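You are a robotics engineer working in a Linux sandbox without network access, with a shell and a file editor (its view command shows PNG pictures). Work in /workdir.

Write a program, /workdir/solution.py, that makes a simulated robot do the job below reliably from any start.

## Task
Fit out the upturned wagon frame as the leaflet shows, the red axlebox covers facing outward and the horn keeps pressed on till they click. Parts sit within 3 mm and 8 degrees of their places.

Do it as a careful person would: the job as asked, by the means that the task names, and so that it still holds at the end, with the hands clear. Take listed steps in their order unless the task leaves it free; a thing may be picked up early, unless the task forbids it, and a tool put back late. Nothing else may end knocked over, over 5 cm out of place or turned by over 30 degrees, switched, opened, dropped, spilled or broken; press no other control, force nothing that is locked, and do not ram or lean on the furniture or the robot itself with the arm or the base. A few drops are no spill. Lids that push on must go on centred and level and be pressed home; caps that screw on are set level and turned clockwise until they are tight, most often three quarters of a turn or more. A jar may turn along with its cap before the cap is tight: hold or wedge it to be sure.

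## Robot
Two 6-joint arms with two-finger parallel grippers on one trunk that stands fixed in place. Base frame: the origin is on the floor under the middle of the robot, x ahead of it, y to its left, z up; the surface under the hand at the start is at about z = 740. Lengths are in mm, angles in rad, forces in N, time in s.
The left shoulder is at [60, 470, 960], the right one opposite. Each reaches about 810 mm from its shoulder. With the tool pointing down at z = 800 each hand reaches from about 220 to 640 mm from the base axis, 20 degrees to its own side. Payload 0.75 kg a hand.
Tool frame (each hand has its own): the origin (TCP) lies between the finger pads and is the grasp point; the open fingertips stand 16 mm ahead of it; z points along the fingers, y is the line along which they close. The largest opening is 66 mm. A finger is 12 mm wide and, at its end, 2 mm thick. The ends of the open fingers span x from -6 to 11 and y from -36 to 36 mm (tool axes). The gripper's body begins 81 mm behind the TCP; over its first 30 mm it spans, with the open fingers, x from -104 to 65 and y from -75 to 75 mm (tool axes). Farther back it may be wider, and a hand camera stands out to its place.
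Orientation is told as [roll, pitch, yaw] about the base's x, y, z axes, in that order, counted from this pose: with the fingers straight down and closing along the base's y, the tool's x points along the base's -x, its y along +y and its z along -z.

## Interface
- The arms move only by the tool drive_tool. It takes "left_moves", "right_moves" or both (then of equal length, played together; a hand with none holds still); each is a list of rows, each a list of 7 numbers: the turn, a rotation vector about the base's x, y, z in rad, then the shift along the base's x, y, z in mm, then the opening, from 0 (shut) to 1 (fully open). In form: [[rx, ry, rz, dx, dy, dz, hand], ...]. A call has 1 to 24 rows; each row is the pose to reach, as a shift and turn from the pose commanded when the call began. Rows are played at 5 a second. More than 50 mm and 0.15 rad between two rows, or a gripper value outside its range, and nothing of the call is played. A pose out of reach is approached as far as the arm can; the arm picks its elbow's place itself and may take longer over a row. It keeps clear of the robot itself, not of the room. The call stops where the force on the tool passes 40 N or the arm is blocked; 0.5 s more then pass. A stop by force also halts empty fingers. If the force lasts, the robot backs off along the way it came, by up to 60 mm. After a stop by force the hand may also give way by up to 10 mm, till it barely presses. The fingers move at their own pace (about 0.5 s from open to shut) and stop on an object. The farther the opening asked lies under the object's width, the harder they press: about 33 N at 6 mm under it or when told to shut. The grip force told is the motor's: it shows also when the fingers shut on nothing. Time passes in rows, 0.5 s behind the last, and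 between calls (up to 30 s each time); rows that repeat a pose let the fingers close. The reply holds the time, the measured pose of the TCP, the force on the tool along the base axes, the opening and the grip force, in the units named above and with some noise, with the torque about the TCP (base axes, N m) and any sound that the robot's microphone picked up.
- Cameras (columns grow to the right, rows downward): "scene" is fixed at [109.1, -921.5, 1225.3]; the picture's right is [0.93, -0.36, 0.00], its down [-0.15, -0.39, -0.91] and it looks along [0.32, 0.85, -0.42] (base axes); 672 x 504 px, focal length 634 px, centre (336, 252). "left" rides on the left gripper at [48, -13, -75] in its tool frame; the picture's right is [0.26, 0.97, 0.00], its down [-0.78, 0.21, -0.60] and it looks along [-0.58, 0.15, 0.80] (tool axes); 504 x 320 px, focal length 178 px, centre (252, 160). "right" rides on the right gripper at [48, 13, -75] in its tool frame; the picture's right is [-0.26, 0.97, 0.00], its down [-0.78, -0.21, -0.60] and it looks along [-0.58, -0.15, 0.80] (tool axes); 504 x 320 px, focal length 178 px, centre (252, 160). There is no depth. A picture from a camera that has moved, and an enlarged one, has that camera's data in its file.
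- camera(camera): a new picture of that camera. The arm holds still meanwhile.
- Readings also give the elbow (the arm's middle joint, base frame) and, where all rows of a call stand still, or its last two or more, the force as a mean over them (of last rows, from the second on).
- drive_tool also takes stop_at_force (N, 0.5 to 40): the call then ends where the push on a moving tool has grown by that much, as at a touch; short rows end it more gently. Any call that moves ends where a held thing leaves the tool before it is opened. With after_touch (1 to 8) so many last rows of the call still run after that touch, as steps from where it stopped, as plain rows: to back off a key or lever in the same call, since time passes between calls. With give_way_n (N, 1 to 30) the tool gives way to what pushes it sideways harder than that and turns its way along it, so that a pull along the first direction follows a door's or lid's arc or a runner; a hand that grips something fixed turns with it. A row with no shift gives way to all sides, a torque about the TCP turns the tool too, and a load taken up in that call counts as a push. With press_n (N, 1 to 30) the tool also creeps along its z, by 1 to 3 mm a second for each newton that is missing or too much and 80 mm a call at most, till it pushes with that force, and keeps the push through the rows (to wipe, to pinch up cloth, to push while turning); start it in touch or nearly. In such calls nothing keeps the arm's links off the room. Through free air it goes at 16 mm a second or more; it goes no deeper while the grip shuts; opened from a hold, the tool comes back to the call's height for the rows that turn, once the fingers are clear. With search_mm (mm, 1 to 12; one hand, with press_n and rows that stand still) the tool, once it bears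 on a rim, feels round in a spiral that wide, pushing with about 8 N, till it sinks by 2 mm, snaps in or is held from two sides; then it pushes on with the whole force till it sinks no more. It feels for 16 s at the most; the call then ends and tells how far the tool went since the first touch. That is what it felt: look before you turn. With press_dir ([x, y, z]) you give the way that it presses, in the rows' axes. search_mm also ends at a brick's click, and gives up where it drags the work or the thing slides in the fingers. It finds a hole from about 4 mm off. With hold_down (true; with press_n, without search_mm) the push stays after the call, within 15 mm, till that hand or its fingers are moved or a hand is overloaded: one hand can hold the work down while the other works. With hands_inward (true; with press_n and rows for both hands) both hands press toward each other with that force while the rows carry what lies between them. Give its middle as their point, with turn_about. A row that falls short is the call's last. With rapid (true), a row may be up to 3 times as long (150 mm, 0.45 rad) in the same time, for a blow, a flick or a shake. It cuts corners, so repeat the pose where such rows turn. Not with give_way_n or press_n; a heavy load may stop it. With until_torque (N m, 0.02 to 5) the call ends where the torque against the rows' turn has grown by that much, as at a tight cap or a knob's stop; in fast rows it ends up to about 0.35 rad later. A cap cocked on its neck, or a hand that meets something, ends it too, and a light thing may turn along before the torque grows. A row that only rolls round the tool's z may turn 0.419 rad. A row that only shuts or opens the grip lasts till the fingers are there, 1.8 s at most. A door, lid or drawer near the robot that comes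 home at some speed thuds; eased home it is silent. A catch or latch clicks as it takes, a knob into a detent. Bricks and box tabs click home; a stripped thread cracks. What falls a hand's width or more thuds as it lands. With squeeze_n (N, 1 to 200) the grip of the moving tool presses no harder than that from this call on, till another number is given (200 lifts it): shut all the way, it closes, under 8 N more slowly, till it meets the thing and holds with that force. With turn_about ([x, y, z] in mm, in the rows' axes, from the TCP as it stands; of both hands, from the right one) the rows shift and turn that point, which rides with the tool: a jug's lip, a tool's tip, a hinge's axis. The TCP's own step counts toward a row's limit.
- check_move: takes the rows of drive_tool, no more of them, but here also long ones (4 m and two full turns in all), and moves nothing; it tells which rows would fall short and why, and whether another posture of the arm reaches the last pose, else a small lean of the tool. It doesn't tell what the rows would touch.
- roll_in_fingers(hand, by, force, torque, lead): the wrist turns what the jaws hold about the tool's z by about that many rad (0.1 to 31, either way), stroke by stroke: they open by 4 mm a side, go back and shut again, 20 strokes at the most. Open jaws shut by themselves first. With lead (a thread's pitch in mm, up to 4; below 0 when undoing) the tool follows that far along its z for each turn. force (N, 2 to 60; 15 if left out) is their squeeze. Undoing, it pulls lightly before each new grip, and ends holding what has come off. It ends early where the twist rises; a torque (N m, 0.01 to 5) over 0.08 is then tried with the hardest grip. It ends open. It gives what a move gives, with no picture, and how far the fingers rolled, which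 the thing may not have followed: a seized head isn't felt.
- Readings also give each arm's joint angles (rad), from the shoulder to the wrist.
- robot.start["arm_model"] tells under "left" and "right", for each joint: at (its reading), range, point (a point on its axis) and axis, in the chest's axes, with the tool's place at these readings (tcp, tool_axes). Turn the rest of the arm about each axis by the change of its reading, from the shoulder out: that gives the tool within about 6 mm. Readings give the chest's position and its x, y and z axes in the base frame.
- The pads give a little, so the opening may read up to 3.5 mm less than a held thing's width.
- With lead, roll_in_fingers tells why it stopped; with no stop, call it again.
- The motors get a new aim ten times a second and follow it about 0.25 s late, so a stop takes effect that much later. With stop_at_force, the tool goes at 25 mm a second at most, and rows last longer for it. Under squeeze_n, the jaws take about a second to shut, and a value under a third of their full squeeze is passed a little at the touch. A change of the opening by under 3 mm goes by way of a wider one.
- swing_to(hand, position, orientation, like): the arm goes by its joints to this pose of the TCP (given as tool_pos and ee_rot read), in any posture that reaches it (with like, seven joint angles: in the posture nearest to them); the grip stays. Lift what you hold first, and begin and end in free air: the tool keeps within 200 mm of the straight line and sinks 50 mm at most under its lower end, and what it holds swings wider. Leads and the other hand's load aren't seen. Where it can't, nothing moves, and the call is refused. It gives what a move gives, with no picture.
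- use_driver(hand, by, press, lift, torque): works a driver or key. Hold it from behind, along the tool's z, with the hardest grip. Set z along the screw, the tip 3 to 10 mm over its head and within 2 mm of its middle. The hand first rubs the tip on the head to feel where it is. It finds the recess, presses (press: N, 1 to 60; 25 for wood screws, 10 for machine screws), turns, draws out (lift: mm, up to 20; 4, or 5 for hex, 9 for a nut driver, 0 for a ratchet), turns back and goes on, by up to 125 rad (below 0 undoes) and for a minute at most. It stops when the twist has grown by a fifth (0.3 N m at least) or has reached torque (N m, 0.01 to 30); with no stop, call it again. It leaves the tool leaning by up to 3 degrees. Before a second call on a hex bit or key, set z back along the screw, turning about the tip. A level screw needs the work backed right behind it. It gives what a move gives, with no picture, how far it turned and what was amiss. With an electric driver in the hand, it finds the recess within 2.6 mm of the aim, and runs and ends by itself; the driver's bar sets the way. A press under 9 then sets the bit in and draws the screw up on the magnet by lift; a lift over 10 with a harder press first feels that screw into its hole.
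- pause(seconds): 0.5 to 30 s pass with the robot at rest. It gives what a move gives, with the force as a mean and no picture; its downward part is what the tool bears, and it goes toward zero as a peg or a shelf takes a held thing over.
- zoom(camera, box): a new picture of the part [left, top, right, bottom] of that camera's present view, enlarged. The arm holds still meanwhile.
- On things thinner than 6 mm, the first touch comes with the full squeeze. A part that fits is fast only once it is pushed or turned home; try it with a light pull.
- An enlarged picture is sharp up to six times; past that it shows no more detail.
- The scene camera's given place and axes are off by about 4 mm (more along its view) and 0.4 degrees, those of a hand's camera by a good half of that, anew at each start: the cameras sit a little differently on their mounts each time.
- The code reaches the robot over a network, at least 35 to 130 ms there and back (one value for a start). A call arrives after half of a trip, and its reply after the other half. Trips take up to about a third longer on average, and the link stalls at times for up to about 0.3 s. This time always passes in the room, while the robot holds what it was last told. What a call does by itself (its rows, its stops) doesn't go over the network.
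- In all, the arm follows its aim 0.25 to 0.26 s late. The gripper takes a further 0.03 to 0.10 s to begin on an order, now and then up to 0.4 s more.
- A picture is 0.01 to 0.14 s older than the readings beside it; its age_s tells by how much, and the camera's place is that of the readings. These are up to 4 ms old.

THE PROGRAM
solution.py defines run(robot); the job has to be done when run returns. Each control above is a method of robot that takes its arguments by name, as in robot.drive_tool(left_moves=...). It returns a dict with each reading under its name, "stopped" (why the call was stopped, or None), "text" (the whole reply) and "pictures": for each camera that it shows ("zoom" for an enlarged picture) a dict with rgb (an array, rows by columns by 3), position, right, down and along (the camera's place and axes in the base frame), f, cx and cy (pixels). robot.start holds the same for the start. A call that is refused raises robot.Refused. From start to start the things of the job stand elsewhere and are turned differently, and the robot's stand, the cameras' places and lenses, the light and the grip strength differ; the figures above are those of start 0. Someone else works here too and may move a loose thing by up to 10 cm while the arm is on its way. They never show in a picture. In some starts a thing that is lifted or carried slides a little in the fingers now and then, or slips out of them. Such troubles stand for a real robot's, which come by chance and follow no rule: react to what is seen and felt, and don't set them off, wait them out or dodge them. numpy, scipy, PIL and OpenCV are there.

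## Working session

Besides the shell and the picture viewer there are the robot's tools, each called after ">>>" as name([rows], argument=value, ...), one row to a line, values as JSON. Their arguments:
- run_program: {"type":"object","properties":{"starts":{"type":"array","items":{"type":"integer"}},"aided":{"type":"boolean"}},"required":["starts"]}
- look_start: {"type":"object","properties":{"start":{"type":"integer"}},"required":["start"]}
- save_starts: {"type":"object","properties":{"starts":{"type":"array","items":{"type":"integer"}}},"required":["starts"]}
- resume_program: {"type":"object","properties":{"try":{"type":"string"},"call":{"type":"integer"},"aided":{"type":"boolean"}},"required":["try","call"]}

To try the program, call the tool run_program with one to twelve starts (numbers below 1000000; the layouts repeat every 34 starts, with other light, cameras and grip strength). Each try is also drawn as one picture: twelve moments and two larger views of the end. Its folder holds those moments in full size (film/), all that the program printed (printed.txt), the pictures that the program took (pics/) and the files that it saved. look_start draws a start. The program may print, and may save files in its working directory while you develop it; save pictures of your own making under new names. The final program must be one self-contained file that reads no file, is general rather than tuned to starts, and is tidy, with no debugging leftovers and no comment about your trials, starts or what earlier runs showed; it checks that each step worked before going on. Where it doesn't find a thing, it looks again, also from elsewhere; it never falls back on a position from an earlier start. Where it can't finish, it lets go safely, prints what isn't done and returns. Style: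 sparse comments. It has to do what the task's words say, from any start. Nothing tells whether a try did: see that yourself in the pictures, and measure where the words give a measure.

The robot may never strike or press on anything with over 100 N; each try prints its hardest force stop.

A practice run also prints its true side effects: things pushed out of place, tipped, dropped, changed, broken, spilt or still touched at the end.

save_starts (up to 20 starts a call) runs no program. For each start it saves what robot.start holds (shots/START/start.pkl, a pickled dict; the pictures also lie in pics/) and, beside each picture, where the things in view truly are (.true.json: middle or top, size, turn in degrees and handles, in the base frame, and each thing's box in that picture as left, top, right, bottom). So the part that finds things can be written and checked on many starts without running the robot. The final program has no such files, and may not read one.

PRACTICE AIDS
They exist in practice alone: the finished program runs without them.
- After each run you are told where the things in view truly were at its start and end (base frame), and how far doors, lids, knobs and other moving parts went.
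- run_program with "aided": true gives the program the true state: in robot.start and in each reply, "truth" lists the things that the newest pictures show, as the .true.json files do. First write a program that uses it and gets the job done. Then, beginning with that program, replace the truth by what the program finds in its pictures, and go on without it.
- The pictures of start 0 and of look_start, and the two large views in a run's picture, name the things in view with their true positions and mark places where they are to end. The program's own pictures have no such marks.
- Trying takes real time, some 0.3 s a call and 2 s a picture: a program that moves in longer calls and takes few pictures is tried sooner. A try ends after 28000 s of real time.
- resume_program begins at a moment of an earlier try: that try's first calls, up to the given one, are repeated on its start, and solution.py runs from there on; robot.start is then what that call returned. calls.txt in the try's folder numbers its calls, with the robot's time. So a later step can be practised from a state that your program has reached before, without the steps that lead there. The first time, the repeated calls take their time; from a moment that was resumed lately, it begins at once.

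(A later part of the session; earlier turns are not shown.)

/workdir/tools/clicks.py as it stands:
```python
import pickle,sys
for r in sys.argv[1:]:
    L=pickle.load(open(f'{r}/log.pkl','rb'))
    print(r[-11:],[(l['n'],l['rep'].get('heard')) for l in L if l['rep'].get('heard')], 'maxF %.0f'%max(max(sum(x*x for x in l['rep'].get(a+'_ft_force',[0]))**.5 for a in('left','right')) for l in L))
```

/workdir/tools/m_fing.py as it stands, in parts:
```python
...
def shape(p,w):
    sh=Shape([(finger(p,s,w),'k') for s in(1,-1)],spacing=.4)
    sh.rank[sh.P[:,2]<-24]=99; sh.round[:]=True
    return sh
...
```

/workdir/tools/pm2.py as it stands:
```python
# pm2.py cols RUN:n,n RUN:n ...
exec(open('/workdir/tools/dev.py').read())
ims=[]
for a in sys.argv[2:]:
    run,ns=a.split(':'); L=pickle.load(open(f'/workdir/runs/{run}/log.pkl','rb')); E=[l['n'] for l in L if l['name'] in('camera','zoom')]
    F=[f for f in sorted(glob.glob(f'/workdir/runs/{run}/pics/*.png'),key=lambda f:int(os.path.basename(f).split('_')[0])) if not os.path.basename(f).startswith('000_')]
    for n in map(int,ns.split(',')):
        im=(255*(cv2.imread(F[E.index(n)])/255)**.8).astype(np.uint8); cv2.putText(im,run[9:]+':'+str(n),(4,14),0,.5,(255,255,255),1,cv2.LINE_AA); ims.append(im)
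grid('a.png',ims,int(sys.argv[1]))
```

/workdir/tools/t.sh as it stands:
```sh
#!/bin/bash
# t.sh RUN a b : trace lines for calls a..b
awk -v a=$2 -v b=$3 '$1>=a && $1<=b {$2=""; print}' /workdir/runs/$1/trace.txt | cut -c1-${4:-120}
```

>>> run_program(starts=[56,58,70,73,80,91,76,65,78])

```text
start 56: the program ran to its end; ended at 2051 s after 1741 calls; force stops 0; side effects: none; picture: runs/051_start56/film.png
truly, at the start (base frame, mm): wagon frame middle [533.0, -31.0, 774.0], turned -81.0 degrees; axle spring middle [419.0, -532.0, 749.0], turned -21.0 degrees; axlebox middle [400.0, -458.0, 760.0], turned 154.0 degrees; buffer middle [358.0, 337.0, 762.0], turned 3.0 degrees; axle spring middle [525.0, -296.0, 759.0], turned 156.0 degrees; axlebox middle [594.0, -220.0, 750.0], turned 104.0 degrees; buffer middle [363.0, 242.0, 762.0], turned 3.0 degrees; axle spring middle [378.0, -124.0, 749.0], turned -157.0 degrees; axlebox middle [611.0, -457.0, 760.0], turned -174.0 degrees; buffer middle [415.0, 355.0, 762.0], turned -177.0 degrees; axle spring middle [319.0, -310.0, 746.0], turned 90.0 degrees; axlebox middle [544.0, -336.0, 760.0], turned -132.0 degrees; buffer middle [420.0, 260.0, 762.0], turned -177.0 degrees; wheelset middle [542.0, 355.0, 781.0], turned -87.0 degrees; wheelset middle [547.0, 255.0, 781.0], turned -87.0 degrees; brake cylinder middle [379.0, -224.0, 761.0], turned 3.0 degrees
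truly, at the end (base frame, mm): wagon frame middle [391.0, -80.0, 774.0], turned -101.0 degrees; axlebox middle [469.0, -29.0, 790.0], turned 79.0 degrees; buffer middle [323.0, -204.0, 759.0], turned 176.0 degrees; axlebox middle [313.0, -132.0, 790.0], turned -101.0 degrees; buffer middle [373.0, 61.0, 759.0], turned 151.0 degrees; axle spring middle [445.0, -156.0, 771.0], turned -31.0 degrees; axlebox middle [337.0, -4.0, 790.0], turned -101.0 degrees; buffer middle [459.0, 44.0, 759.0], turned -31.0 degrees; axlebox middle [446.0, -157.0, 790.0], turned 79.0 degrees; buffer middle [409.0, -221.0, 759.0], turned 10.0 degrees; wheelset middle [378.0, -144.0, 792.0], turned -101.0 degrees; wheelset middle [402.0, -15.0, 792.0], turned -101.0 degrees; brake cylinder middle [391.0, -80.0, 767.0], turned -99.0 degrees; horn keep middle [314.0, -132.0, 807.0], turned 79.0 degrees; horn keep middle [468.0, -28.0, 807.0], turned -101.0 degrees; horn keep middle [338.0, -4.0, 807.0], turned -100.0 degrees
All parts are fitted, and all keeps have clicked.
1321 1559s the wheelset has slipped; 1575 1843s right arm: stopped in row 5 (right hand): the held thing le
cpu 123 rss 281

start 58: the program ran to its end; ended at 2002 s after 1689 calls; force stops 0; side effects: none; picture: runs/051_start58/film.png
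truly, at the start (base frame, mm): wagon frame middle [432.0, 6.0, 774.0], turned 175.0 degrees; axle spring middle [450.0, -333.0, 759.0], turned -10.0 degrees; axlebox middle [315.0, -382.0, 755.0], turned 4.0 degrees; buffer middle [350.0, 300.0, 762.0], turned 2.0 degrees; axle spring middle [610.0, -522.0, 759.0], turned 102.0 degrees; axlebox middle [575.0, -548.0, 750.0], turned 177.0 degrees; buffer middle [353.0, 205.0, 762.0], turned 2.0 degrees; axle spring middle [639.0, -515.0, 749.0], turned 155.0 degrees; axlebox middle [291.0, -340.0, 750.0], turned -86.0 degrees; buffer middle [408.0, 316.0, 762.0], turned -178.0 degrees; axle spring middle [363.0, -227.0, 749.0], turned 74.0 degrees; axlebox middle [598.0, -163.0, 750.0], turned 94.0 degrees; buffer middle [411.0, 221.0, 762.0], turned -178.0 degrees; wheelset middle [534.0, 313.0, 781.0], turned -88.0 degrees; wheelset middle [537.0, 213.0, 781.0], turned -88.0 degrees; brake cylinder middle [455.0, -433.0, 771.0], turned -153.0 degrees
truly, at the end (base frame, mm): wagon frame middle [393.0, -93.0, 774.0], turned 80.0 degrees; axlebox middle [337.0, -18.0, 790.0], turned -100.0 degrees; buffer middle [459.0, 32.0, 759.0], turned 10.0 degrees; axle spring middle [447.0, -168.0, 771.0], turned -176.0 degrees; axlebox middle [315.0, -146.0, 790.0], turned -100.0 degrees; buffer middle [373.0, 47.0, 759.0], turned 10.0 degrees; axlebox middle [470.0, -41.0, 790.0], turned 80.0 degrees; buffer middle [413.0, -234.0, 759.0], turned 11.0 degrees; axlebox middle [448.0, -169.0, 790.0], turned 80.0 degrees; buffer middle [326.0, -219.0, 759.0], turned 11.0 degrees; wheelset middle [381.0, -158.0, 792.0], turned -100.0 degrees; wheelset middle [403.0, -29.0, 792.0], turned -100.0 degrees; brake cylinder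 middle [393.0, -93.0, 767.0], turned -60.0 degrees; horn keep middle [339.0, -18.0, 807.0], turned -100.0 degrees; horn keep middle [447.0, -169.0, 807.0], turned 81.0 degrees; horn keep middle [469.0, -41.0, 807.0], turned -100.0 degrees
All parts are fitted, and all keeps have clicked.

cpu 137 rss 286

start 70: the program ran to its end; ended at 2505 s after 2075 calls; force stops 0; side effects: none; picture: runs/051_start70/film.png
truly, at the start (base frame, mm): wagon frame middle [533.0, 128.0, 774.0], turned -88.0 degrees; axle spring middle [673.0, -244.0, 749.0], turned 67.0 degrees; axlebox middle [443.0, -298.0, 760.0], turned 113.0 degrees; buffer middle [336.0, 474.0, 762.0], turned 1.0 degrees; axle spring middle [416.0, -185.0, 759.0], turned 91.0 degrees; axlebox middle [318.0, -231.0, 755.0], turned 178.0 degrees; buffer middle [338.0, 379.0, 762.0], turned 1.0 degrees; axle spring middle [289.0, 111.0, 749.0], turned -109.0 degrees; axlebox middle [364.0, -98.0, 750.0], turned -114.0 degrees; buffer middle [394.0, 489.0, 762.0], turned -179.0 degrees; axle spring middle [405.0, 42.0, 749.0], turned 178.0 degrees; axlebox middle [382.0, -377.0, 750.0], turned -169.0 degrees; buffer middle [395.0, 394.0, 762.0], turned -179.0 degrees; wheelset middle [520.0, 485.0, 781.0], turned -89.0 degrees; wheelset middle [522.0, 385.0, 781.0], turned -89.0 degrees; brake cylinder middle [490.0, -95.0, 761.0], turned 79.0 degrees
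truly, at the end (base frame, mm): wagon frame middle [413.0, 3.0, 774.0], turned -15.0 degrees; axlebox middle [458.0, -79.0, 790.0], turned -15.0 degrees; buffer middle [271.0, -5.0, 759.0], turned -122.0 degrees; axlebox middle [368.0, 84.0, 790.0], turned 165.0 degrees; buffer middle [532.0, -75.0, 759.0], turned -85.0 degrees; axlebox middle [333.0, -46.0, 790.0], turned -15.0 degrees; buffer middle [294.0, 80.0, 759.0], turned 54.0 degrees; axlebox middle [493.0, 51.0, 790.0], turned 165.0 degrees; buffer middle [555.0, 10.0, 759.0], turned 96.0 degrees; wheelset middle [475.0, -14.0, 792.0], turned -15.0 degrees; wheelset middle [350.0, 19.0, 792.0], turned -15.0 degrees; brake cylinder middle [414.0, 3.0, 767.0], turned 148.0 degrees; horn keep middle [333.0, -44.0, 807.0], turned -15.0 degrees; horn keep middle [493.0, 50.0, 807.0], turned -15.0 degrees; horn keep middle [459.0, -78.0, 807.0], turned -15.0 degrees; horn keep middle [367.0, 83.0, 807.0], turned 166.0 degrees
All parts are fitted, and all keeps have clicked.
992 1246s the spring can't be lined up; 1909 2316s the keep doesn't go in
cpu 143 rss 294

start 73: the program ran to its end; ended at 2608 s after 2557 calls; force stops 0; side effects: none; picture: runs/051_start73/film.png
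truly, at the start (base frame, mm): wagon frame middle [535.0, 32.0, 774.0], turned -9.0 degrees; axle spring middle [638.0, -132.0, 749.0], turned 91.0 degrees; axlebox middle [504.0, -521.0, 750.0], turned -31.0 degrees; buffer middle [391.0, 315.0, 762.0], turned 4.0 degrees; axle spring middle [363.0, -5.0, 749.0], turned -9.0 degrees; axlebox middle [617.0, -313.0, 760.0], turned 38.0 degrees; buffer middle [398.0, 220.0, 762.0], turned 4.0 degrees; axle spring middle [634.0, -416.0, 759.0], turned 7.0 degrees; axlebox middle [703.0, -338.0, 750.0], turned -42.0 degrees; buffer middle [448.0, 333.0, 762.0], turned -176.0 degrees; axle spring middle [484.0, -272.0, 759.0], turned 158.0 degrees; axlebox middle [659.0, -223.0, 750.0], turned -63.0 degrees; buffer middle [455.0, 238.0, 762.0], turned -176.0 degrees; wheelset middle [575.0, 335.0, 781.0], turned -86.0 degrees; wheelset middle [582.0, 236.0, 781.0], turned -86.0 degrees; brake cylinder middle [579.0, -443.0, 771.0], turned -70.0 degrees
truly, at the end (base frame, mm): wagon frame middle [424.0, -77.0, 774.0], turned 83.0 degrees; axlebox middle [498.0, -22.0, 790.0], turned 83.0 degrees; buffer middle [485.0, 51.0, 759.0], turned 152.0 degrees; axlebox middle [366.0, -4.0, 790.0], turned -98.0 degrees; buffer middle [397.0, 62.0, 759.0], turned 152.0 degrees; axle spring middle [350.0, -134.0, 771.0], turned -74.0 degrees; axlebox middle [481.0, -151.0, 790.0], turned 83.0 degrees; buffer middle [450.0, -217.0, 759.0], turned 13.0 degrees; axlebox middle [499.0, -661.0, 750.0], turned 165.0 degrees; buffer middle [362.0, -205.0, 759.0], turned 13.0 degrees; wheelset middle [575.0, 335.0, 781.0], turned -86.0 degrees; wheelset middle [582.0, 236.0, 781.0], turned -86.0 degrees; brake cylinder middle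 [423.0, -77.0, 767.0], turned -64.0 degrees; horn keep middle [558.0, -600.0, 746.0], turned -30.0 degrees; horn keep middle [469.0, -392.0, 756.0], turned 113.0 degrees; horn keep middle [437.0, -581.0, 746.0], turned -90.0 degrees
Not done: 1 x axlebox, 2 x wheelset, 4 x keep (a axlebox is not to be found).
474 588s the axlebox has been moved; 1389 1607s a axlebox is not to be found; 1484 1693s a axlebox is not to be found; 1569 1765s a axlebox is not to be found; 1665 1849s a axlebox is not to be found; 1755 1923s a axlebox is not to be found; 1852 2008s a axlebox is not to be found; 1941 2082s a axlebox is not to be found; 2036 2166s a axlebox is not to be found; 2120 2234s a axlebox is not to be found; 2204 2300s a axlebox is not to be found; 2294 2378s a axlebox is not to be found; 2372 2436s a axlebox is not to be found; 2457 2506s a axlebox is not to be found; 2555 2601s a axlebox is not to be found
cpu 157 rss 320

start 80: the program ran to its end; ended at 2040 s after 1691 calls; force stops 0; side effects: none; picture: runs/051_start80/film.png
truly, at the start (base frame, mm): wagon frame middle [410.0, -61.0, 774.0], turned 1.0 degrees; axle spring middle [357.0, -182.0, 749.0], turned -174.0 degrees; axlebox middle [506.0, -287.0, 750.0], turned -50.0 degrees; buffer middle [315.0, 293.0, 762.0], turned -3.0 degrees; axle spring middle [393.0, -473.0, 759.0], turned 85.0 degrees; axlebox middle [452.0, -444.0, 760.0], turned 7.0 degrees; buffer middle [311.0, 198.0, 762.0], turned -3.0 degrees; axle spring middle [374.0, -226.0, 749.0], turned -20.0 degrees; axlebox middle [490.0, -178.0, 750.0], turned 51.0 degrees; buffer middle [373.0, 305.0, 762.0], turned 178.0 degrees; axle spring middle [561.0, -395.0, 759.0], turned -113.0 degrees; axlebox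 middle [613.0, -353.0, 750.0], turned -109.0 degrees; buffer middle [369.0, 210.0, 762.0], turned 178.0 degrees; wheelset middle [499.0, 293.0, 781.0], turned -92.0 degrees; wheelset middle [495.0, 193.0, 781.0], turned -92.0 degrees; brake cylinder middle [470.0, -233.0, 761.0], turned -63.0 degrees
truly, at the end (base frame, mm): wagon frame middle [389.0, -89.0, 774.0], turned 81.0 degrees; axlebox middle [446.0, -164.0, 790.0], turned 81.0 degrees; buffer middle [324.0, -215.0, 759.0], turned -168.0 degrees; axle spring middle [444.0, -163.0, 771.0], turned 160.0 degrees; axlebox middle [333.0, -14.0, 790.0], turned -99.0 degrees; buffer middle [411.0, -229.0, 759.0], turned -169.0 degrees; axlebox middle [465.0, -35.0, 790.0], turned 81.0 degrees; buffer middle [454.0, 38.0, 759.0], turned -29.0 degrees; axlebox middle [313.0, -143.0, 790.0], turned -99.0 degrees; buffer middle [367.0, 51.0, 759.0], turned -29.0 degrees; wheelset middle [380.0, -154.0, 792.0], turned -99.0 degrees; wheelset middle [399.0, -25.0, 792.0], turned -99.0 degrees; brake cylinder middle [389.0, -89.0, 767.0], turned -19.0 degrees; horn keep middle [464.0, -35.0, 807.0], turned -99.0 degrees; horn keep middle [444.0, -163.0, 807.0], turned -98.0 degrees; horn keep middle [314.0, -143.0, 807.0], turned -98.0 degrees
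All parts are fitted, and all keeps have clicked.

cpu 124 rss 275

start 91: the program ran to its end; ended at 2546 s after 2036 calls; force stops 0; side effects: none; picture: runs/051_start91/film.png
truly, at the start (base frame, mm): wagon frame middle [502.0, 102.0, 774.0], turned -89.0 degrees; axle spring middle [519.0, -131.0, 759.0], turned 85.0 degrees; axlebox middle [296.0, -159.0, 750.0], turned -26.0 degrees; buffer middle [342.0, 466.0, 762.0], turned 7.0 degrees; axle spring middle [435.0, -89.0, 749.0], turned 51.0 degrees; axlebox middle [393.0, -317.0, 760.0], turned -116.0 degrees; buffer middle [353.0, 371.0, 762.0], turned 7.0 degrees; axle spring middle [364.0, 60.0, 749.0], turned -58.0 degrees; axlebox middle [565.0, -85.0, 750.0], turned 160.0 degrees; buffer middle [397.0, 487.0, 762.0], turned -173.0 degrees; axlebox middle [367.0, 15.0, 750.0], turned 43.0 degrees; buffer middle [409.0, 393.0, 762.0], turned -173.0 degrees; wheelset middle [524.0, 496.0, 781.0], turned -83.0 degrees; wheelset middle [536.0, 397.0, 781.0], turned -83.0 degrees; brake cylinder middle [390.0, -71.0, 757.0], turned 154.0 degrees; horn keep middle [580.0, -328.0, 756.0], turned -57.0 degrees
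truly, at the end (base frame, mm): wagon frame middle [445.0, 64.0, 774.0], turned -56.0 degrees; axlebox middle [352.0, 81.0, 790.0], turned -56.0 degrees; buffer middle [332.0, 151.0, 759.0], turned 54.0 degrees; axle spring middle [535.0, 48.0, 771.0], turned 162.0 degrees; axlebox middle [426.0, -27.0, 790.0], turned -56.0 degrees; buffer middle [405.0, 200.0, 759.0], turned -165.0 degrees; axlebox middle [537.0, 49.0, 790.0], turned 124.0 degrees; buffer middle [557.0, -22.0, 759.0], turned 55.0 degrees; axle spring middle [427.0, -26.0, 771.0], turned -45.0 degrees; axlebox middle [463.0, 157.0, 790.0], turned 124.0 degrees; buffer middle [484.0, -72.0, 759.0], turned 55.0 degrees; wheelset middle [482.0, 11.0, 792.0], turned 124.0 degrees; wheelset middle [409.0, 119.0, 792.0], turned -56.0 degrees; brake cylinder middle [445.0, 64.0, 767.0], turned 128.0 degrees; horn keep middle [353.0, 81.0, 807.0], turned -55.0 degrees; horn keep middle [427.0, -27.0, 807.0], turned 124.0 degrees
All parts are fitted, and all keeps have clicked.
1391 1763s the axlebox has been moved; 1533 1925s the wheelset has been moved
cpu 118 rss 276

start 76: the program ran to its end; ended at 2416 s after 2357 calls; force stops 0; side effects: none; picture: runs/051_start76/film.png
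truly, at the start (base frame, mm): wagon frame middle [551.0, -23.0, 774.0], turned -92.0 degrees; axle spring middle [340.0, 40.0, 749.0], turned -103.0 degrees; axlebox middle [305.0, -322.0, 750.0], turned -132.0 degrees; buffer middle [330.0, 317.0, 762.0], turned -1.0 degrees; axlebox middle [480.0, -367.0, 760.0], turned 35.0 degrees; buffer middle [329.0, 222.0, 762.0], turned -1.0 degrees; axle spring middle [509.0, -285.0, 759.0], turned 6.0 degrees; axlebox middle [649.0, -238.0, 750.0], turned 113.0 degrees; buffer middle [389.0, 330.0, 762.0], turned 179.0 degrees; axlebox middle [312.0, -188.0, 750.0], turned 44.0 degrees; buffer middle [387.0, 235.0, 762.0], turned 179.0 degrees; wheelset middle [515.0, 321.0, 781.0], turned -91.0 degrees; wheelset middle [513.0, 221.0, 781.0], turned -91.0 degrees; brake cylinder middle [406.0, -362.0, 771.0], turned 136.0 degrees; horn keep middle [364.0, -98.0, 746.0], turned 117.0 degrees; horn keep middle [508.0, -203.0, 746.0], turned -177.0 degrees
truly, at the end (base frame, mm): wagon frame middle [402.0, -44.0, 774.0], turned -87.0 degrees; axlebox middle [466.0, 24.0, 790.0], turned 93.0 degrees; buffer middle [440.0, 93.0, 759.0], turned 176.0 degrees; axlebox middle [332.0, 19.0, 790.0], turned -87.0 degrees; buffer middle [452.0, -177.0, 759.0], turned -171.0 degrees; axlebox middle [472.0, -105.0, 790.0], turned 93.0 degrees; buffer middle [364.0, -180.0, 759.0], turned 162.0 degrees; axlebox middle [385.0, -621.0, 751.0], turned 167.0 degrees; buffer middle [352.0, 90.0, 759.0], turned -18.0 degrees; wheelset middle [515.0, 321.0, 781.0], turned -91.0 degrees; wheelset middle [513.0, 221.0, 781.0], turned -91.0 degrees; brake cylinder middle [402.0, -44.0, 767.0], turned 49.0 degrees; horn keep middle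 [386.0, -521.0, 746.0], turned 90.0 degrees; horn keep middle [485.0, -561.0, 746.0], turned -75.0 degrees; horn keep middle [448.0, -444.0, 753.0], turned 95.0 degrees; horn keep middle [526.0, -426.0, 756.0], turned 20.0 degrees
Not done: 1 x axlebox, 2 x wheelset, 4 x keep (a axlebox is not to be found).
1274 1508s a axlebox is not to be found; 1358 1575s a axlebox is not to be found; 1448 1651s a axlebox is not to be found; 1525 1708s a axlebox is not to be found; 1603 1768s a axlebox is not to be found; 1680 1827s a axlebox is not to be found; 1758 1893s a axlebox is not to be found; 1842 1970s a axlebox is not to be found; 1919 2029s a axlebox is not to be found; 2002 2100s a axlebox is not to be found; 2092 2179s a axlebox is not to be found; 2183 2263s a axlebox is not to be found; 2279 2350s a axlebox is not to be found; 2356 2413s a axlebox is not to be found
cpu 142 rss 287

start 65: the program ran to its end; ended at 1711 s after 1466 calls; force stops 0; side effects: none; picture: runs/051_start65/film.png
truly, at the start (base frame, mm): wagon frame middle [533.0, 3.0, 774.0], turned 86.0 degrees; axle spring middle [420.0, -373.0, 759.0], turned -32.0 degrees; axlebox middle [403.0, -415.0, 760.0], turned -128.0 degrees; buffer middle [365.0, 423.0, 762.0], turned -4.0 degrees; axle spring middle [349.0, -473.0, 749.0], turned 95.0 degrees; axlebox middle [362.0, -200.0, 750.0], turned -177.0 degrees; buffer middle [358.0, 328.0, 762.0], turned -4.0 degrees; axle spring middle [683.0, -305.0, 749.0], turned 14.0 degrees; axlebox middle [530.0, -222.0, 760.0], turned -167.0 degrees; buffer middle [424.0, 433.0, 762.0], turned 176.0 degrees; axle spring middle [290.0, -105.0, 749.0], turned -71.0 degrees; axlebox middle [404.0, -204.0, 756.0], turned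 -83.0 degrees; buffer middle [417.0, 338.0, 762.0], turned 176.0 degrees; wheelset middle [550.0, 416.0, 781.0], turned -94.0 degrees; wheelset middle [542.0, 317.0, 781.0], turned -94.0 degrees; brake cylinder middle [586.0, -282.0, 771.0], turned 83.0 degrees
truly, at the end (base frame, mm): wagon frame middle [394.0, -37.0, 774.0], turned 87.0 degrees; axlebox middle [465.0, 24.0, 790.0], turned 87.0 degrees; buffer middle [342.0, -169.0, 759.0], turned -24.0 degrees; axlebox middle [331.0, 33.0, 790.0], turned -93.0 degrees; buffer middle [447.0, 95.0, 759.0], turned 156.0 degrees; axle spring middle [325.0, -98.0, 771.0], turned 92.0 degrees; axlebox middle [323.0, -97.0, 790.0], turned -94.0 degrees; buffer middle [430.0, -174.0, 759.0], turned 17.0 degrees; axle spring middle [457.0, -105.0, 771.0], turned -162.0 degrees; axlebox middle [458.0, -105.0, 790.0], turned 87.0 degrees; buffer middle [359.0, 100.0, 759.0], turned -23.0 degrees; wheelset middle [397.0, 29.0, 792.0], turned 87.0 degrees; wheelset middle [390.0, -101.0, 792.0], turned -94.0 degrees; brake cylinder middle [394.0, -37.0, 767.0], turned 152.0 degrees; horn keep middle [333.0, 32.0, 807.0], turned -93.0 degrees; horn keep middle [456.0, -106.0, 807.0], turned -93.0 degrees
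All parts are fitted, and all keeps have clicked.

cpu 89 rss 280

start 78: the program ran to its end; ended at 1698 s after 1408 calls; force stops 0; side effects: none; picture: runs/051_start78/film.png
truly, at the start (base frame, mm): wagon frame middle [539.0, 16.0, 774.0], turned -92.0 degrees; axle spring middle [310.0, -128.0, 749.0], turned 45.0 degrees; axlebox middle [531.0, -194.0, 753.0], turned -150.0 degrees; buffer middle [362.0, 404.0, 762.0], turned -5.0 degrees; axle spring middle [554.0, -309.0, 759.0], turned 102.0 degrees; axlebox middle [341.0, -56.0, 750.0], turned 166.0 degrees; buffer middle [354.0, 310.0, 762.0], turned -5.0 degrees; axle spring middle [452.0, -398.0, 759.0], turned -1.0 degrees; axlebox middle [433.0, -189.0, 750.0], turned 119.0 degrees; buffer middle [421.0, 414.0, 762.0], turned 175.0 degrees; axle spring middle [350.0, -236.0, 759.0], turned 66.0 degrees; axlebox middle [298.0, -292.0, 750.0], turned -9.0 degrees; buffer middle [413.0, 319.0, 762.0], turned 175.0 degrees; wheelset middle [547.0, 397.0, 781.0], turned -95.0 degrees; wheelset middle [538.0, 297.0, 781.0], turned -95.0 degrees; brake cylinder middle [617.0, -173.0, 761.0], turned 93.0 degrees
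truly, at the end (base frame, mm): wagon frame middle [403.0, -42.0, 774.0], turned -91.0 degrees; axlebox middle [334.0, -105.0, 790.0], turned -91.0 degrees; buffer middle [451.0, 92.0, 759.0], turned 158.0 degrees; axle spring middle [339.0, 25.0, 771.0], turned -162.0 degrees; axlebox middle [472.0, 21.0, 790.0], turned 88.0 degrees; buffer middle [363.0, 94.0, 759.0], turned 158.0 degrees; axlebox middle [338.0, 25.0, 790.0], turned -92.0 degrees; buffer middle [444.0, -178.0, 759.0], turned 5.0 degrees; axlebox middle [469.0, -108.0, 790.0], turned 89.0 degrees; buffer middle [356.0, -175.0, 759.0], turned 19.0 degrees; wheelset middle [404.0, 23.0, 792.0], turned 88.0 degrees; wheelset middle [401.0, -107.0, 792.0], turned -91.0 degrees; brake cylinder middle [404.0, -41.0, 767.0], turned 145.0 degrees; horn keep middle [471.0, 21.0, 807.0], turned -90.0 degrees; horn keep middle [468.0, -108.0, 807.0], turned 89.0 degrees; horn keep middle [336.0, -105.0, 807.0], turned 87.0 degrees
All parts are fitted, and all keeps have clicked.

cpu 89 rss 285
```

```bash
cd /workdir; OMP_NUM_THREADS=1 python tools/clicks.py runs/051_start* | cut -c1-120; for r in 73 76; do echo == $r; grep -n "axlebox" runs/051_start$r/trace.txt | grep -v "not to be found" | cut -c1-140 | head -36; done
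```

```text
051_start56 [(1491, 'snap'), (1553, 'snap'), (1625, 'snap'), (1659, 'snap')] maxF 24
051_start58 [(1501, 'snap'), (1539, 'snap'), (1575, 'snap'), (1607, 'snap')] maxF 29
051_start65 [(1261, 'snap'), (1296, 'snap'), (1330, 'snap'), (1386, 'snap')] maxF 25
051_start70 [(1634, 'snap'), (1678, 'snap'), (1745, 'snap'), (1984, 'snap')] maxF 33
051_start73 [] maxF 26
051_start76 [] maxF 28
051_start78 [(1241, 'snap'), (1276, 'snap'), (1310, 'snap'), (1351, 'snap'), (1353, 'pop'), (1369, 'snap')] maxF 26
051_start80 [(1477, 'snap'), (1526, 'snap'), (1572, 'snap'), (1615, 'snap')] maxF 27
051_start91 [(1677, 'snap'), (1715, 'snap'), (1753, 'snap'), (1995, 'snap')] maxF 28
== 73
11:157 168s inspect axlebox 0.86 [662.5 -221.4 751.6] 0.51
13:165 178s inspect axlebox 0.89 [618.3 -311.8 760.7] 0.47
15:173 190s inspect axlebox 0.89 [706.5 -336.6 751.6] 0.56
19:189 211s inspect axlebox 0.94 [506.5 -520.2 750.8] 0.47
148:471 575s aside axlebox [662.5 -221.4 750.1] 3.83
149:474 588s before pick axlebox 0.01 [-0.3 0.8 1.5] 1.49
150:474 588s TROUBLE the axlebox has been moved
157:557 657s inspect axlebox 0.85 [684.6 -125.5 751.7] 0.23
159:557 657s aside axlebox [684.6 -125.5 750.1] 7.24
160:559 667s before pick axlebox 0.71 [0.9 0.2 0.4] 1.63
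444:1174 1362s plan axlebox 1 2.40 right [506.5 -520.2 750.1] [35.9 36.0]
445:1176 1366s before pick axlebox 0.88 [3.2 -0.5 1.1] 0.73
472:1227 1423s verify axlebox 1 0.90 [0.2 -0.4 -0.0] [-0.9 0.7 -0.1]
474:1227 1423s plan axlebox 0 6.44 right [618.3 -311.8 760.1] [0.5 0.0]
476:1229 1427s before pick axlebox 0.90 [0.4 0.6 0.6] 0.58
489:1265 1471s inspect axlebox 0.94 [558.8 -380.8 761.7] 0.39
491:1265 1471s plan axlebox 0 0.26 right [558.8 -380.8 760.1] [9.4 9.0]
492:1268 1478s before pick axlebox 0.92 [0.0 -1.0 0.8] 1.63
518:1308 1513s verify axlebox 0 0.91 [-0.1 0.3 -0.4] [-0.2 -1.3 0.1]
520:1308 1513s plan axlebox 3 7.72 right [706.5 -336.6 750.2] [45.4 45.0]
522:1312 1526s before pick axlebox 0.73 [-0.9 1.4 0.2] 1.42
533:1342 1561s inspect axlebox 0.94 [558.6 -380.9 761.2] 0.34
535:1342 1561s plan axlebox 3 0.13 right [558.6 -380.9 760.0] [9.0 9.0]
536:1344 1564s before pick axlebox 0.87 [0.3 0.1 0.8] 1.20
563:1389 1607s verify axlebox 3 0.89 [0.4 -0.4 -0.2] [0.1 0.8 -0.0]
== 76
9:148 157s inspect axlebox 0.94 [303.1 -185.9 750.4] 0.35
11:156 168s inspect axlebox 0.91 [640.0 -236.4 750.8] 0.30
14:168 183s inspect axlebox 0.91 [299.5 -322.4 750.9] 0.29
16:176 193s inspect axlebox 0.93 [472.3 -364.3 760.7] 0.18
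184:518 646s aside axlebox [303.1 -185.9 750.1] 1.55
185:523 662s before pick axlebox 0.91 [0.2 -0.2 0.2] 0.32
406:1084 1294s plan axlebox 2 4.23 right [299.5 -322.4 750.1] [26.8 27.0]
407:1086 1297s before pick axlebox 0.89 [-0.3 0.3 0.3] 0.79
435:1135 1354s verify axlebox 2 0.90 [-0.3 0.5 0.0] [-0.1 0.3 0.0]
437:1135 1354s plan axlebox 3 0.22 right [472.3 -364.3 760.0] [8.9 9.0]
438:1138 1362s before pick axlebox 0.83 [-0.1 -0.2 0.4] 0.69
466:1189 1413s verify axlebox 3 0.89 [0.2 0.1 -0.4] [0.2 -1.4 -0.3]
468:1189 1413s plan axlebox 0 inf None None None
470:1192 1423s before pick axlebox 0.93 [0.1 -0.2 0.0] 0.77
482:1226 1460s inspect axlebox 0.93 [560.3 -320.5 760.8] 0.26
484:1226 1460s plan axlebox 0 0.28 right [560.3 -320.5 760.1] [9.1 9.0]
485:1229 1468s before pick axlebox 0.84 [-0.5 -0.5 0.4] 0.72
512:1274 1508s verify axlebox 0 0.89 [-0.3 -0.0 -0.6] [-0.2 0.4 0.0]
```

```bash
cd /workdir && sed -n 36,290p src/f_finding.py
```

```text
def spot_board(views, side):
    poses = strewn(1500, (500, 360 * side, TABLE), (140, 180, 0), (-0.7, 0.7))
    T, cost = search(paint_cost(views, BOARD_MARKS, 40), poses, (12, 12, 0), (0, 0, 5), size=150)
    return T if cost < 0.25 else None


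def spot_leaflet(views):
    poses = strewn(1500, (700, 0, TABLE), (130, 300, 0), (-0.7, 0.7))
    T, cost = search(paint_cost(views, LEAFLET_MARKS, 60), poses, (15, 15, 0), (0, 0, 5), size=150)
    return T if cost < 0.3 else None


def table_grid(height, lift, step=3.0):
    cells = np.stack(np.meshgrid(np.arange(220, 860, step), np.arange(-700, 700, step), [0.0]), -1)[:, :, 0]
    cells[..., 2] = height(cells) + lift
    return cells


def vote(views, cells, masks):
    """For a grid of points, the share of the views in whose masks they lie. The last mask tells what a view shows."""
    votes = 0
    for view in views:
        u = view.project(cells)
        steep = (view.eye - cells)[..., 2] > 0.55 * norm(view.eye - cells, axis=2)
        votes += sample(np.float32(masks(view)), u) * (view.shows(u) & steep)[..., None]
    return votes[..., :-1] / (votes[..., -1:] + 0.3)


def spot_wheelsets(views, bench):
    """Wheelsets that stand on their wheels: a steel bar between two red discs."""
    def masks(view):
        shown = view.free & ~view.covered(bench.wagon() + [(LEAFLET, bench.leaflet)], 2.0)
        return np.dstack([view.mask("grey white"), view.mask("red"), shown]) & shown[..., None]

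    cells = table_grid(bench.height, 31)
    steel, red = cv2.split(cv2.GaussianBlur(vote(views, cells, masks), (0, 0), 0.7))
    middles = cells[(steel > 0.25) & (bench.inside(cells) > 10)]
    yaws = np.arange(0, 180, 6) * DEG

    def along(votes, x, y):
        offsets = np.vstack([lattice(x, y, 0) @ about_z(yaw).T for yaw in yaws])
        u = (middles[:, None, :2] + offsets[:, :2] - cells[0, 0, :2]) / 3
        return sample(votes, u).reshape(len(middles), len(yaws), -1).mean(2)

    found = []
    if len(middles):
        discs = np.minimum(*(along(red, x, (-19, -12, 12, 19)) for x in (-46, 46)))
        scores = (along(steel, range(-30, 31, 10), 0) - along(steel, (-15, 0, 15), (-18, 18))) * np.sqrt(discs)
        while scores.max() > 0.17:
            i, k = np.unravel_index(scores.argmax(), scores.shape)
            found.append(pose(middles[i], about_z(yaws[k]) @ rot(90 * DEG * Y)))
            scores[norm(middles - middles[i], axis=1) < 45] = 0
    return found


FAMILIES = (("spring",), ("axlebox",), ("keep", "cylinder", "buffer"))


def families(view, wooden, ignored, grow=3.0):
    """The pixels that look like each family of parts, and last those that could show one."""
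    a, b, _ = view.hues
    wood, redness = view.mask("wood"), a + 0.85 * b
    usual = np.median(redness[wood]) if wood.mean() > 0.15 else 0.03
    shiny = (redness > usual + 0.045) & (a > 0.2) & (b < -0.12) | wood & ~view.covered(wooden, 4.0)
    masks = np.dstack([view.mask("blue"), view.mask("bronze") | shiny, view.mask("black grey white"), view.free])
    return masks & (view.free & ~view.covered(ignored, grow))[..., None]


def away_from(view, point):
    """Each pixel's distance from a point in mm, and the pixels to a mm there."""
    middle = view.project(point)
    scale = norm(view.project(point + view.T[:3, 0]) - middle)
    y, x = np.ogrid[:view.size[1], :view.size[0]]
    return np.hypot(x - middle[0], y - middle[1]) / scale, scale


def blob(view, mask, point, radius):
    """The part of the mask that hangs together near the point."""
    away, scale = away_from(view, point)
    mask = cv2.morphologyEx(np.uint8(mask), cv2.MORPH_OPEN, np.ones((3, 3))) > 0
    joined = cv2.dilate(np.uint8(mask), np.ones((int(2.5 * scale) + 1,) * 2))
    _, labels = cv2.connectedComponents(joined)
    weights = np.bincount(labels[mask], np.exp(-(away[mask] / radius) ** 2), 1)
    return mask & (labels == weights.argmax()) & (weights.max() > 4 * scale ** 2)


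def filled(mask):
    """The mask's convex hull."""
    mask = np.uint8(mask)
    return (cv2.fillConvexPoly(mask, cv2.convexHull(cv2.findNonZero(mask)), 1) if mask.any() else mask) > 0


def likeness(kind, T):
    """Numbers that are equal for poses in which a part looks much the same."""
    x, y, z = T[:3, :3].T
    either = {"spring": z, "wheelset": z, "keep": x}.get(kind, 0 * z)
    return np.r_[np.outer(either, either).ravel(), z * (not either.any()), y * (kind == "axlebox")]


def distinct(kind, poses, apart):
    marks, kept = np.array([likeness(kind, T) for T in poses]), []
    for i in range(len(poses)):
        if (norm(marks[kept] - marks[i], axis=1) > apart).all():
            kept.append(i)
    return kept


SILHOUETTES = dict(SHAPES, buffer=Shape([(solid.corners, solid.paint) for solid in SHAPES["buffer"].solids[:4]]))
CUBE = sorted(Rotation.create_group("O").as_matrix(), key=lambda R: -R[2, 2])
RESTING = {kind: poses[distinct(kind, poses, 0.1)] for kind in SHAPES
           for poses in [np.array([pose(-(SHAPES[kind].hull @ R[2]).min() * Z, about_z(a * DEG) @ R)
                                   for R in CUBE for a in (0, 22.5, 45, 67.5)])]}


def share_on(solids, T, views, masks):
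    """From -1 to 1: whether the masks' pixels lie on these solids of a part."""
    hits, total = 0, 15
    for view, mask in zip(views, masks):
        eye, rays = at(inv(T), view.eye), view.rays(2 * np.argwhere(mask[::2, ::2].T)) @ T[:3, :3]
        hits += 2 * np.isfinite([solid.entry(eye, rays, 0.6) for solid in solids]).any(0).sum() - len(rays)
        total += len(rays)
    return hits / total


def cover_bonus(kind, T, views):
    """Nothing if the red near an axlebox is where this pose has its cover, else less."""
    if kind != "axlebox":
        return 0
    masks = [view.mask("red") & (away_from(view, T[:3, 3])[0] < 17) for view in views]
    return 0.27 * (share_on(SHAPES[kind].solids[2:3], T, views, masks) - 0.8)


def right_way_up(T, views, blockers):
    """A keep, rolled so that its bolts are where the pictures have bright spots on it."""
    keep, masks = SHAPES["keep"], []
    for view in views:
        body, near = (view.covered([(keep, T)], grow, step=2) for grow in (-0.5, 2.5))
        light = view.hues[2]
        masks.append(near & view.mask("black grey white") & (light > 1.15 * np.quantile(np.r_[light[body], 255], 0.75)))
    rolls = [fit(keep, T @ pose(R=rot(a * DEG * X)), views, blockers, reaches=(4, 2), slack=0.2) for a in (0, 90, 180, 270)]
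    return max(rolls, key=lambda found: found.score + 0.15 * share_on(keep.solids[1:], found.T, views, masks))


def silhouette(view, family, point, bench, others):
    """The extent of the part near the point."""
    masks = families(view, bench.wooden(), others, 1.0)
    mask, shown = masks[..., family], masks[..., 3]
    if family == 1:
        mask = mask | view.mask("red")
    if family == 2:
        light = view.hues[2]
        tops = view.covered([(BOARD_TOP, T) for T in bench.boards.values()] + [(FLOOR, bench.frame)])
        for ground, paint in ((tops, "wood"), (~tops, "green")):
            if view.mask(paint).mean() > 0.05:
                mask = mask | ground & (light < 0.45 * np.median(light[view.mask(paint)]))
        inside = bench.inside(view.on_level(np.indices(view.size).T, TABLE))
        table = ndimage.binary_erosion(filled(ndimage.binary_opening(view.mask("green"), iterations=2)), iterations=3)
        shown = shown & (table & (inside > -10) | (inside > 20))
        shown &= tops | ~view.covered(bench.wooden(), 1.5) | masks[..., 2] & (light > 40)
    return extent(view, blob(view, mask & shown, point, 12), ~shown)


def locate(kinds, views, point, bench, others):
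    """The kind and pose of the part that the views show near the point, and a score."""
    family = next(i for i, members in enumerate(FAMILIES) if kinds[0] in members)
    extents = [silhouette(view, family, point, bench, others) for view in views]
    if min(valid.mean() for _, valid in extents) < 0.3:
        return None, Fit(pose(point))
    options = []
    for kind in kinds:
        poses = RESTING[kind].copy()
        poses[:, :3, 3] += [*point[:2], bench.height(point)]
        poses, misses = fit_outline(SILHOUETTES[kind], poses, views, extents, belief((15, 15, 5), 12))
        order = np.argsort(misses)
        own = [(misses[i] - cover_bonus(kind, poses[i], views), kind, poses[i])
               for i in order[distinct(kind, poses[order], 0.25)][:20]]
        options += sorted(own, key=lambda option: option[0])[:max(8 // len(kinds), 4)]
    options.sort(key=lambda option: option[0])
    if family == 0:
        return "spring", Fit(options[0][2], 1 - 0.7 * options[0][0])
    results, blockers = [], [(*other, 0.5) for other in others]
    for miss, kind, T in options:
        if miss < options[0][0] + 0.5 or max(found.score for _, found in results) < 0.55:
            results.append((kind, fit(SHAPES[kind], T, views, blockers, reaches=(14, 9, 6, 4, 2), slack=0.2, gap=4)))
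    for _ in range(10):
        kind, best = max(results, key=lambda result: result[1].score)
        if best.score > 0.68:
            break
        T = scatter(best.T[None], 1.2, 4)[0]
        results.append((kind, fit(SHAPES[kind], T, views, blockers, reaches=(9, 6, 4, 2), slack=0.4, gap=4)))
    if kind == "keep":
        return kind, right_way_up(best.T, views, blockers)
    for kind, found in results:
        found.score += cover_bonus(kind, found.T, views) - 0.08 * (found.T[2, 2] < -0.7)
    return max(results, key=lambda result: result[1].score)


def refit_spring(T, view, others, prior):
    """The score tells how well the blue patch fills the spring's shape."""
    hidden = view.covered([*view.fingers, *others], 0.4, norm(T[:3, 3] - view.eye) + 6, step=2)
    hidden |= ~view.covered([(SHAPES["spring"], T)], 4.5)
    mask = ndimage.binary_opening(PAINTS["blue"](*view.hues) & ~hidden, np.ones((3, 3)))
    if not mask.any():
        return Fit(T)
    T = fit_outline(SHAPES["spring"], T[None], [view], [extent(view, mask, hidden)], 4 * prior)[0][0]
    patch = filled(mask)[~hidden]
    shape = view.covered([(SHAPES["spring"], T)], step=2)[~hidden]
    return Fit(T, (patch & shape).sum() ** 3 / (shape.sum() ** 2 * patch.sum() + 1))


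def refit(kind, T, views, others, prior, slack=0.001):
    """A part that should be near this pose; it is looked for farther around if it isn't."""
    if kind == "spring":
        return refit_spring(T, views[-1], others, prior)
    spread = np.diag(np.linalg.inv(prior)) ** 0.5
    blockers = [(*other, 0.2) for other in others]
    scale = max(view.f / norm(T[:3, 3] - view.eye) for view in views)
    reaches = np.geomspace(max(3 * scale, 6), 2, 4)

    def merit(found):
        step = step_to(T, found.T)
        return found.score - 0.015 * min(step @ prior @ step, 6)

    best = Fit(T)
    for start in [T, *scatter(np.array([T] * 12), 1.5 * spread[:3], 1.5 * spread[3:] / DEG)]:
        best = max(best, fit(SHAPES[kind], start, views, blockers, prior, reaches, anchor=T, slack=slack), key=merit)
        if merit(best) > 0.64:
            break
    return best


def clues(views, bench):
    """A grid over the table, and how strongly the views show each family of parts there."""
    cells, ignored = table_grid(bench.height, 8), bench.known()
    votes = vote(views, cells, lambda view: families(view, bench.wooden(), ignored)) * np.float32([2.2, 1.3, 1])
    votes[bench.inside(cells) < 0] = 0
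    votes[bench.inside(cells) < 12, 2] = 0
    return cells, cv2.GaussianBlur(votes, (0, 0), 1.7)


def table_outline(views):
    """The sides of the table top, as lines."""
    cells = np.stack(np.meshgrid(np.arange(150, 950, 4.0), np.arange(-800, 800, 4.0), [TABLE]), -1)[:, :, 0]
    votes = np.zeros(cells.shape[:2])
    for view in views:
        u = view.project(cells)
        votes += sample(np.float32(2.0 * view.mask("green") - view.free), u) * view.shows(u)
    blobs, _ = ndimage.label(ndimage.binary_opening(votes > 0, iterations=1))
    sizes = np.bincount(blobs.ravel())
    return ConvexHull(cells[(blobs > 0) & (sizes[blobs] > 300)][:, :2]).equations
```

```bash
cd /workdir && tools/t.sh 051_start73 557 610 | cut -c1-140; echo; tools/t.sh 051_start76 518 560 | cut -c1-140; echo; grep inspect runs/051_start73/trace.txt | tail -12 | cut -c1-100;  grep inspect runs/051_start76/trace.txt | tail -8 | cut -c1-100
```

```text
557  inspect axlebox 0.85 [684.6 -125.5 751.7] 0.23
557  saved S557
557  aside axlebox [684.6 -125.5 750.1] 7.24
559  before pick axlebox 0.71 [0.9 0.2 0.4] 1.63
564  glided [-0.4 -0.7 -1.0] [-1.0 -2.0 -1.1] 568.92
567  at pick [0.4 -0.2 0.3] [0.1 -0.1 -0.1]
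568  width 26.40 27 25.30
570  in hand 0.69 [0.6 -0.0 -0.2] [0.1 -0.4 0.0]
573  in hand 0.72 [1.2 0.0 1.2] [-0.3 -0.2 -0.1]
579  glided [-0.3 -0.3 -0.3] [2.3 -1.2 4.0] 483.31
580  press [-0.3 -0.4 2.5] 0.00 4.40
581  press [0.6 -1.0 1.4] 3.16 6.70
582  press [1.3 -1.8 1.1] 7.65 8.20
590  inspect None 0.00 [501.6 -661.6 751.1] 0.00
593  inspect None 0.00 [501.6 -661.6 751.1] 0.00
593  tow 6 -1 [465.9 -64.8 740.0] 32.28
597  frame 0.88 [0.4 0.9 -0.1] [-0.0 0.1 0.1]
602  glided [0.5 -0.7 1.4] [1.7 -1.6 3.2] 508.04
607  haul [-0.4 -1.9 1.8] [4.9 -2.8 -0.0] [9.4 18.1 -8.9]
608  haul [0.5 -2.3 1.8] [4.8 -2.9 0.2] [8.2 16.5 -8.8]
609  haul [1.5 -2.8 1.8] [2.4 -1.7 -0.2] [9.6 15.9 -9.4]
610  haul [2.0 -3.1 1.8] [1.1 -1.4 -0.1] [8.4 16.5 -9.6]

518  frame 0.85 [0.6 0.3 0.3] [0.3 -0.1 0.1]
518  verify buffer 0 0.62 [-0.1 -0.5 0.6] [0.4 -0.7 -1.7]
518  saved S518
518  aside axlebox [303.1 -185.9 750.1] 1.55
523  before pick axlebox 0.91 [0.2 -0.2 0.2] 0.32
528  glided [0.1 0.0 0.7] [1.5 -0.1 0.4] 374.29
531  at pick [0.3 -0.0 -0.1] [-0.2 0.1 -0.3]
532  width 26.30 27 33.10
534  in hand 0.92 [0.3 -0.0 -0.1] [-0.2 0.1 -0.2]
537  in hand 0.92 [-0.1 -0.0 0.1] [0.0 -0.1 0.0]
543  glided [-0.0 0.1 0.5] [1.8 -0.3 0.9] 351.86
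544  press [0.3 0.4 3.3] 0.00 3.50
545  press [0.3 0.2 0.5] 0.29 5.60
546  press [-0.3 0.6 -0.2] 4.07 12.20
554  inspect None 0.00 [380.2 -620.3 749.9] 0.00
556  inspect None 0.00 [380.2 -620.3 749.9] 0.00
556  tow 2 1 [505.5 -26.7 740.0] -130.47
559  frame 0.88 [-1.0 0.2 0.0] [0.1 -0.0 -0.2]

2449 2492s inspect None 0.00 [500.3 -663.6 748.0] 0.00
2451 2496s inspect None 0.00 [500.3 -663.6 748.0] 0.00
2455 2500s inspect None 0.00 [482.5 -671.8 748.0] 0.00
2457 2506s inspect None 0.00 [482.5 -671.8 748.0] 0.00
2533 2560s inspect None 0.00 [500.2 -662.7 748.0] 0.00
2535 2563s inspect None 0.00 [500.2 -662.7 748.0] 0.00
2539 2566s inspect None 0.00 [515.7 -673.7 748.0] 0.00
2541 2570s inspect None 0.00 [515.7 -673.7 748.0] 0.00
2546 2585s inspect None 0.00 [450.6 -184.3 754.0] 0.00
2549 2592s inspect None 0.00 [450.6 -184.3 754.0] 0.00
2553 2598s inspect None 0.00 [378.5 -174.8 754.0] 0.00
2555 2601s inspect None 0.00 [378.5 -174.8 754.0] 0.00
2265 2329s inspect None 0.00 [346.9 53.7 754.0] 0.00
2267 2332s inspect None 0.00 [346.9 53.7 754.0] 0.00
2271 2338s inspect None 0.00 [358.3 -146.2 754.0] 0.00
2273 2341s inspect None 0.00 [358.3 -146.2 754.0] 0.00
2277 2348s inspect None 0.00 [374.1 62.3 754.0] 0.00
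2279 2350s inspect None 0.00 [374.1 62.3 754.0] 0.00
2354 2410s inspect None 0.00 [379.0 -625.0 748.0] 0.00
2356 2413s inspect None 0.00 [379.0 -625.0 748.0] 0.00
```

```bash
cd /workdir && OMP_NUM_THREADS=1 python tools/pm2.py 3 051_start73:588,590,593 051_start76:552,554,556 && python - <<'E'
import cv2,glob,numpy as np
a=cv2.imread('/workdir/tmp/a.png')
r=[cv2.imread(sorted(glob.glob(f'/workdir/runs/051_start{s}/film/*'))[4]) for s in (73,76)]
print([x.shape for x in r],a.shape)
r=np.hstack([cv2.resize(x,(a.shape[1]//2,a.shape[1]//2*x.shape[0]//x.shape[1])) for x in r])
cv2.imwrite('/workdir/tmp/b.png',np.vstack([a[:,:r.shape[1]],r]))
E
```

```text
[(400, 640, 3), (400, 640, 3)] (640, 1512, 3)
```

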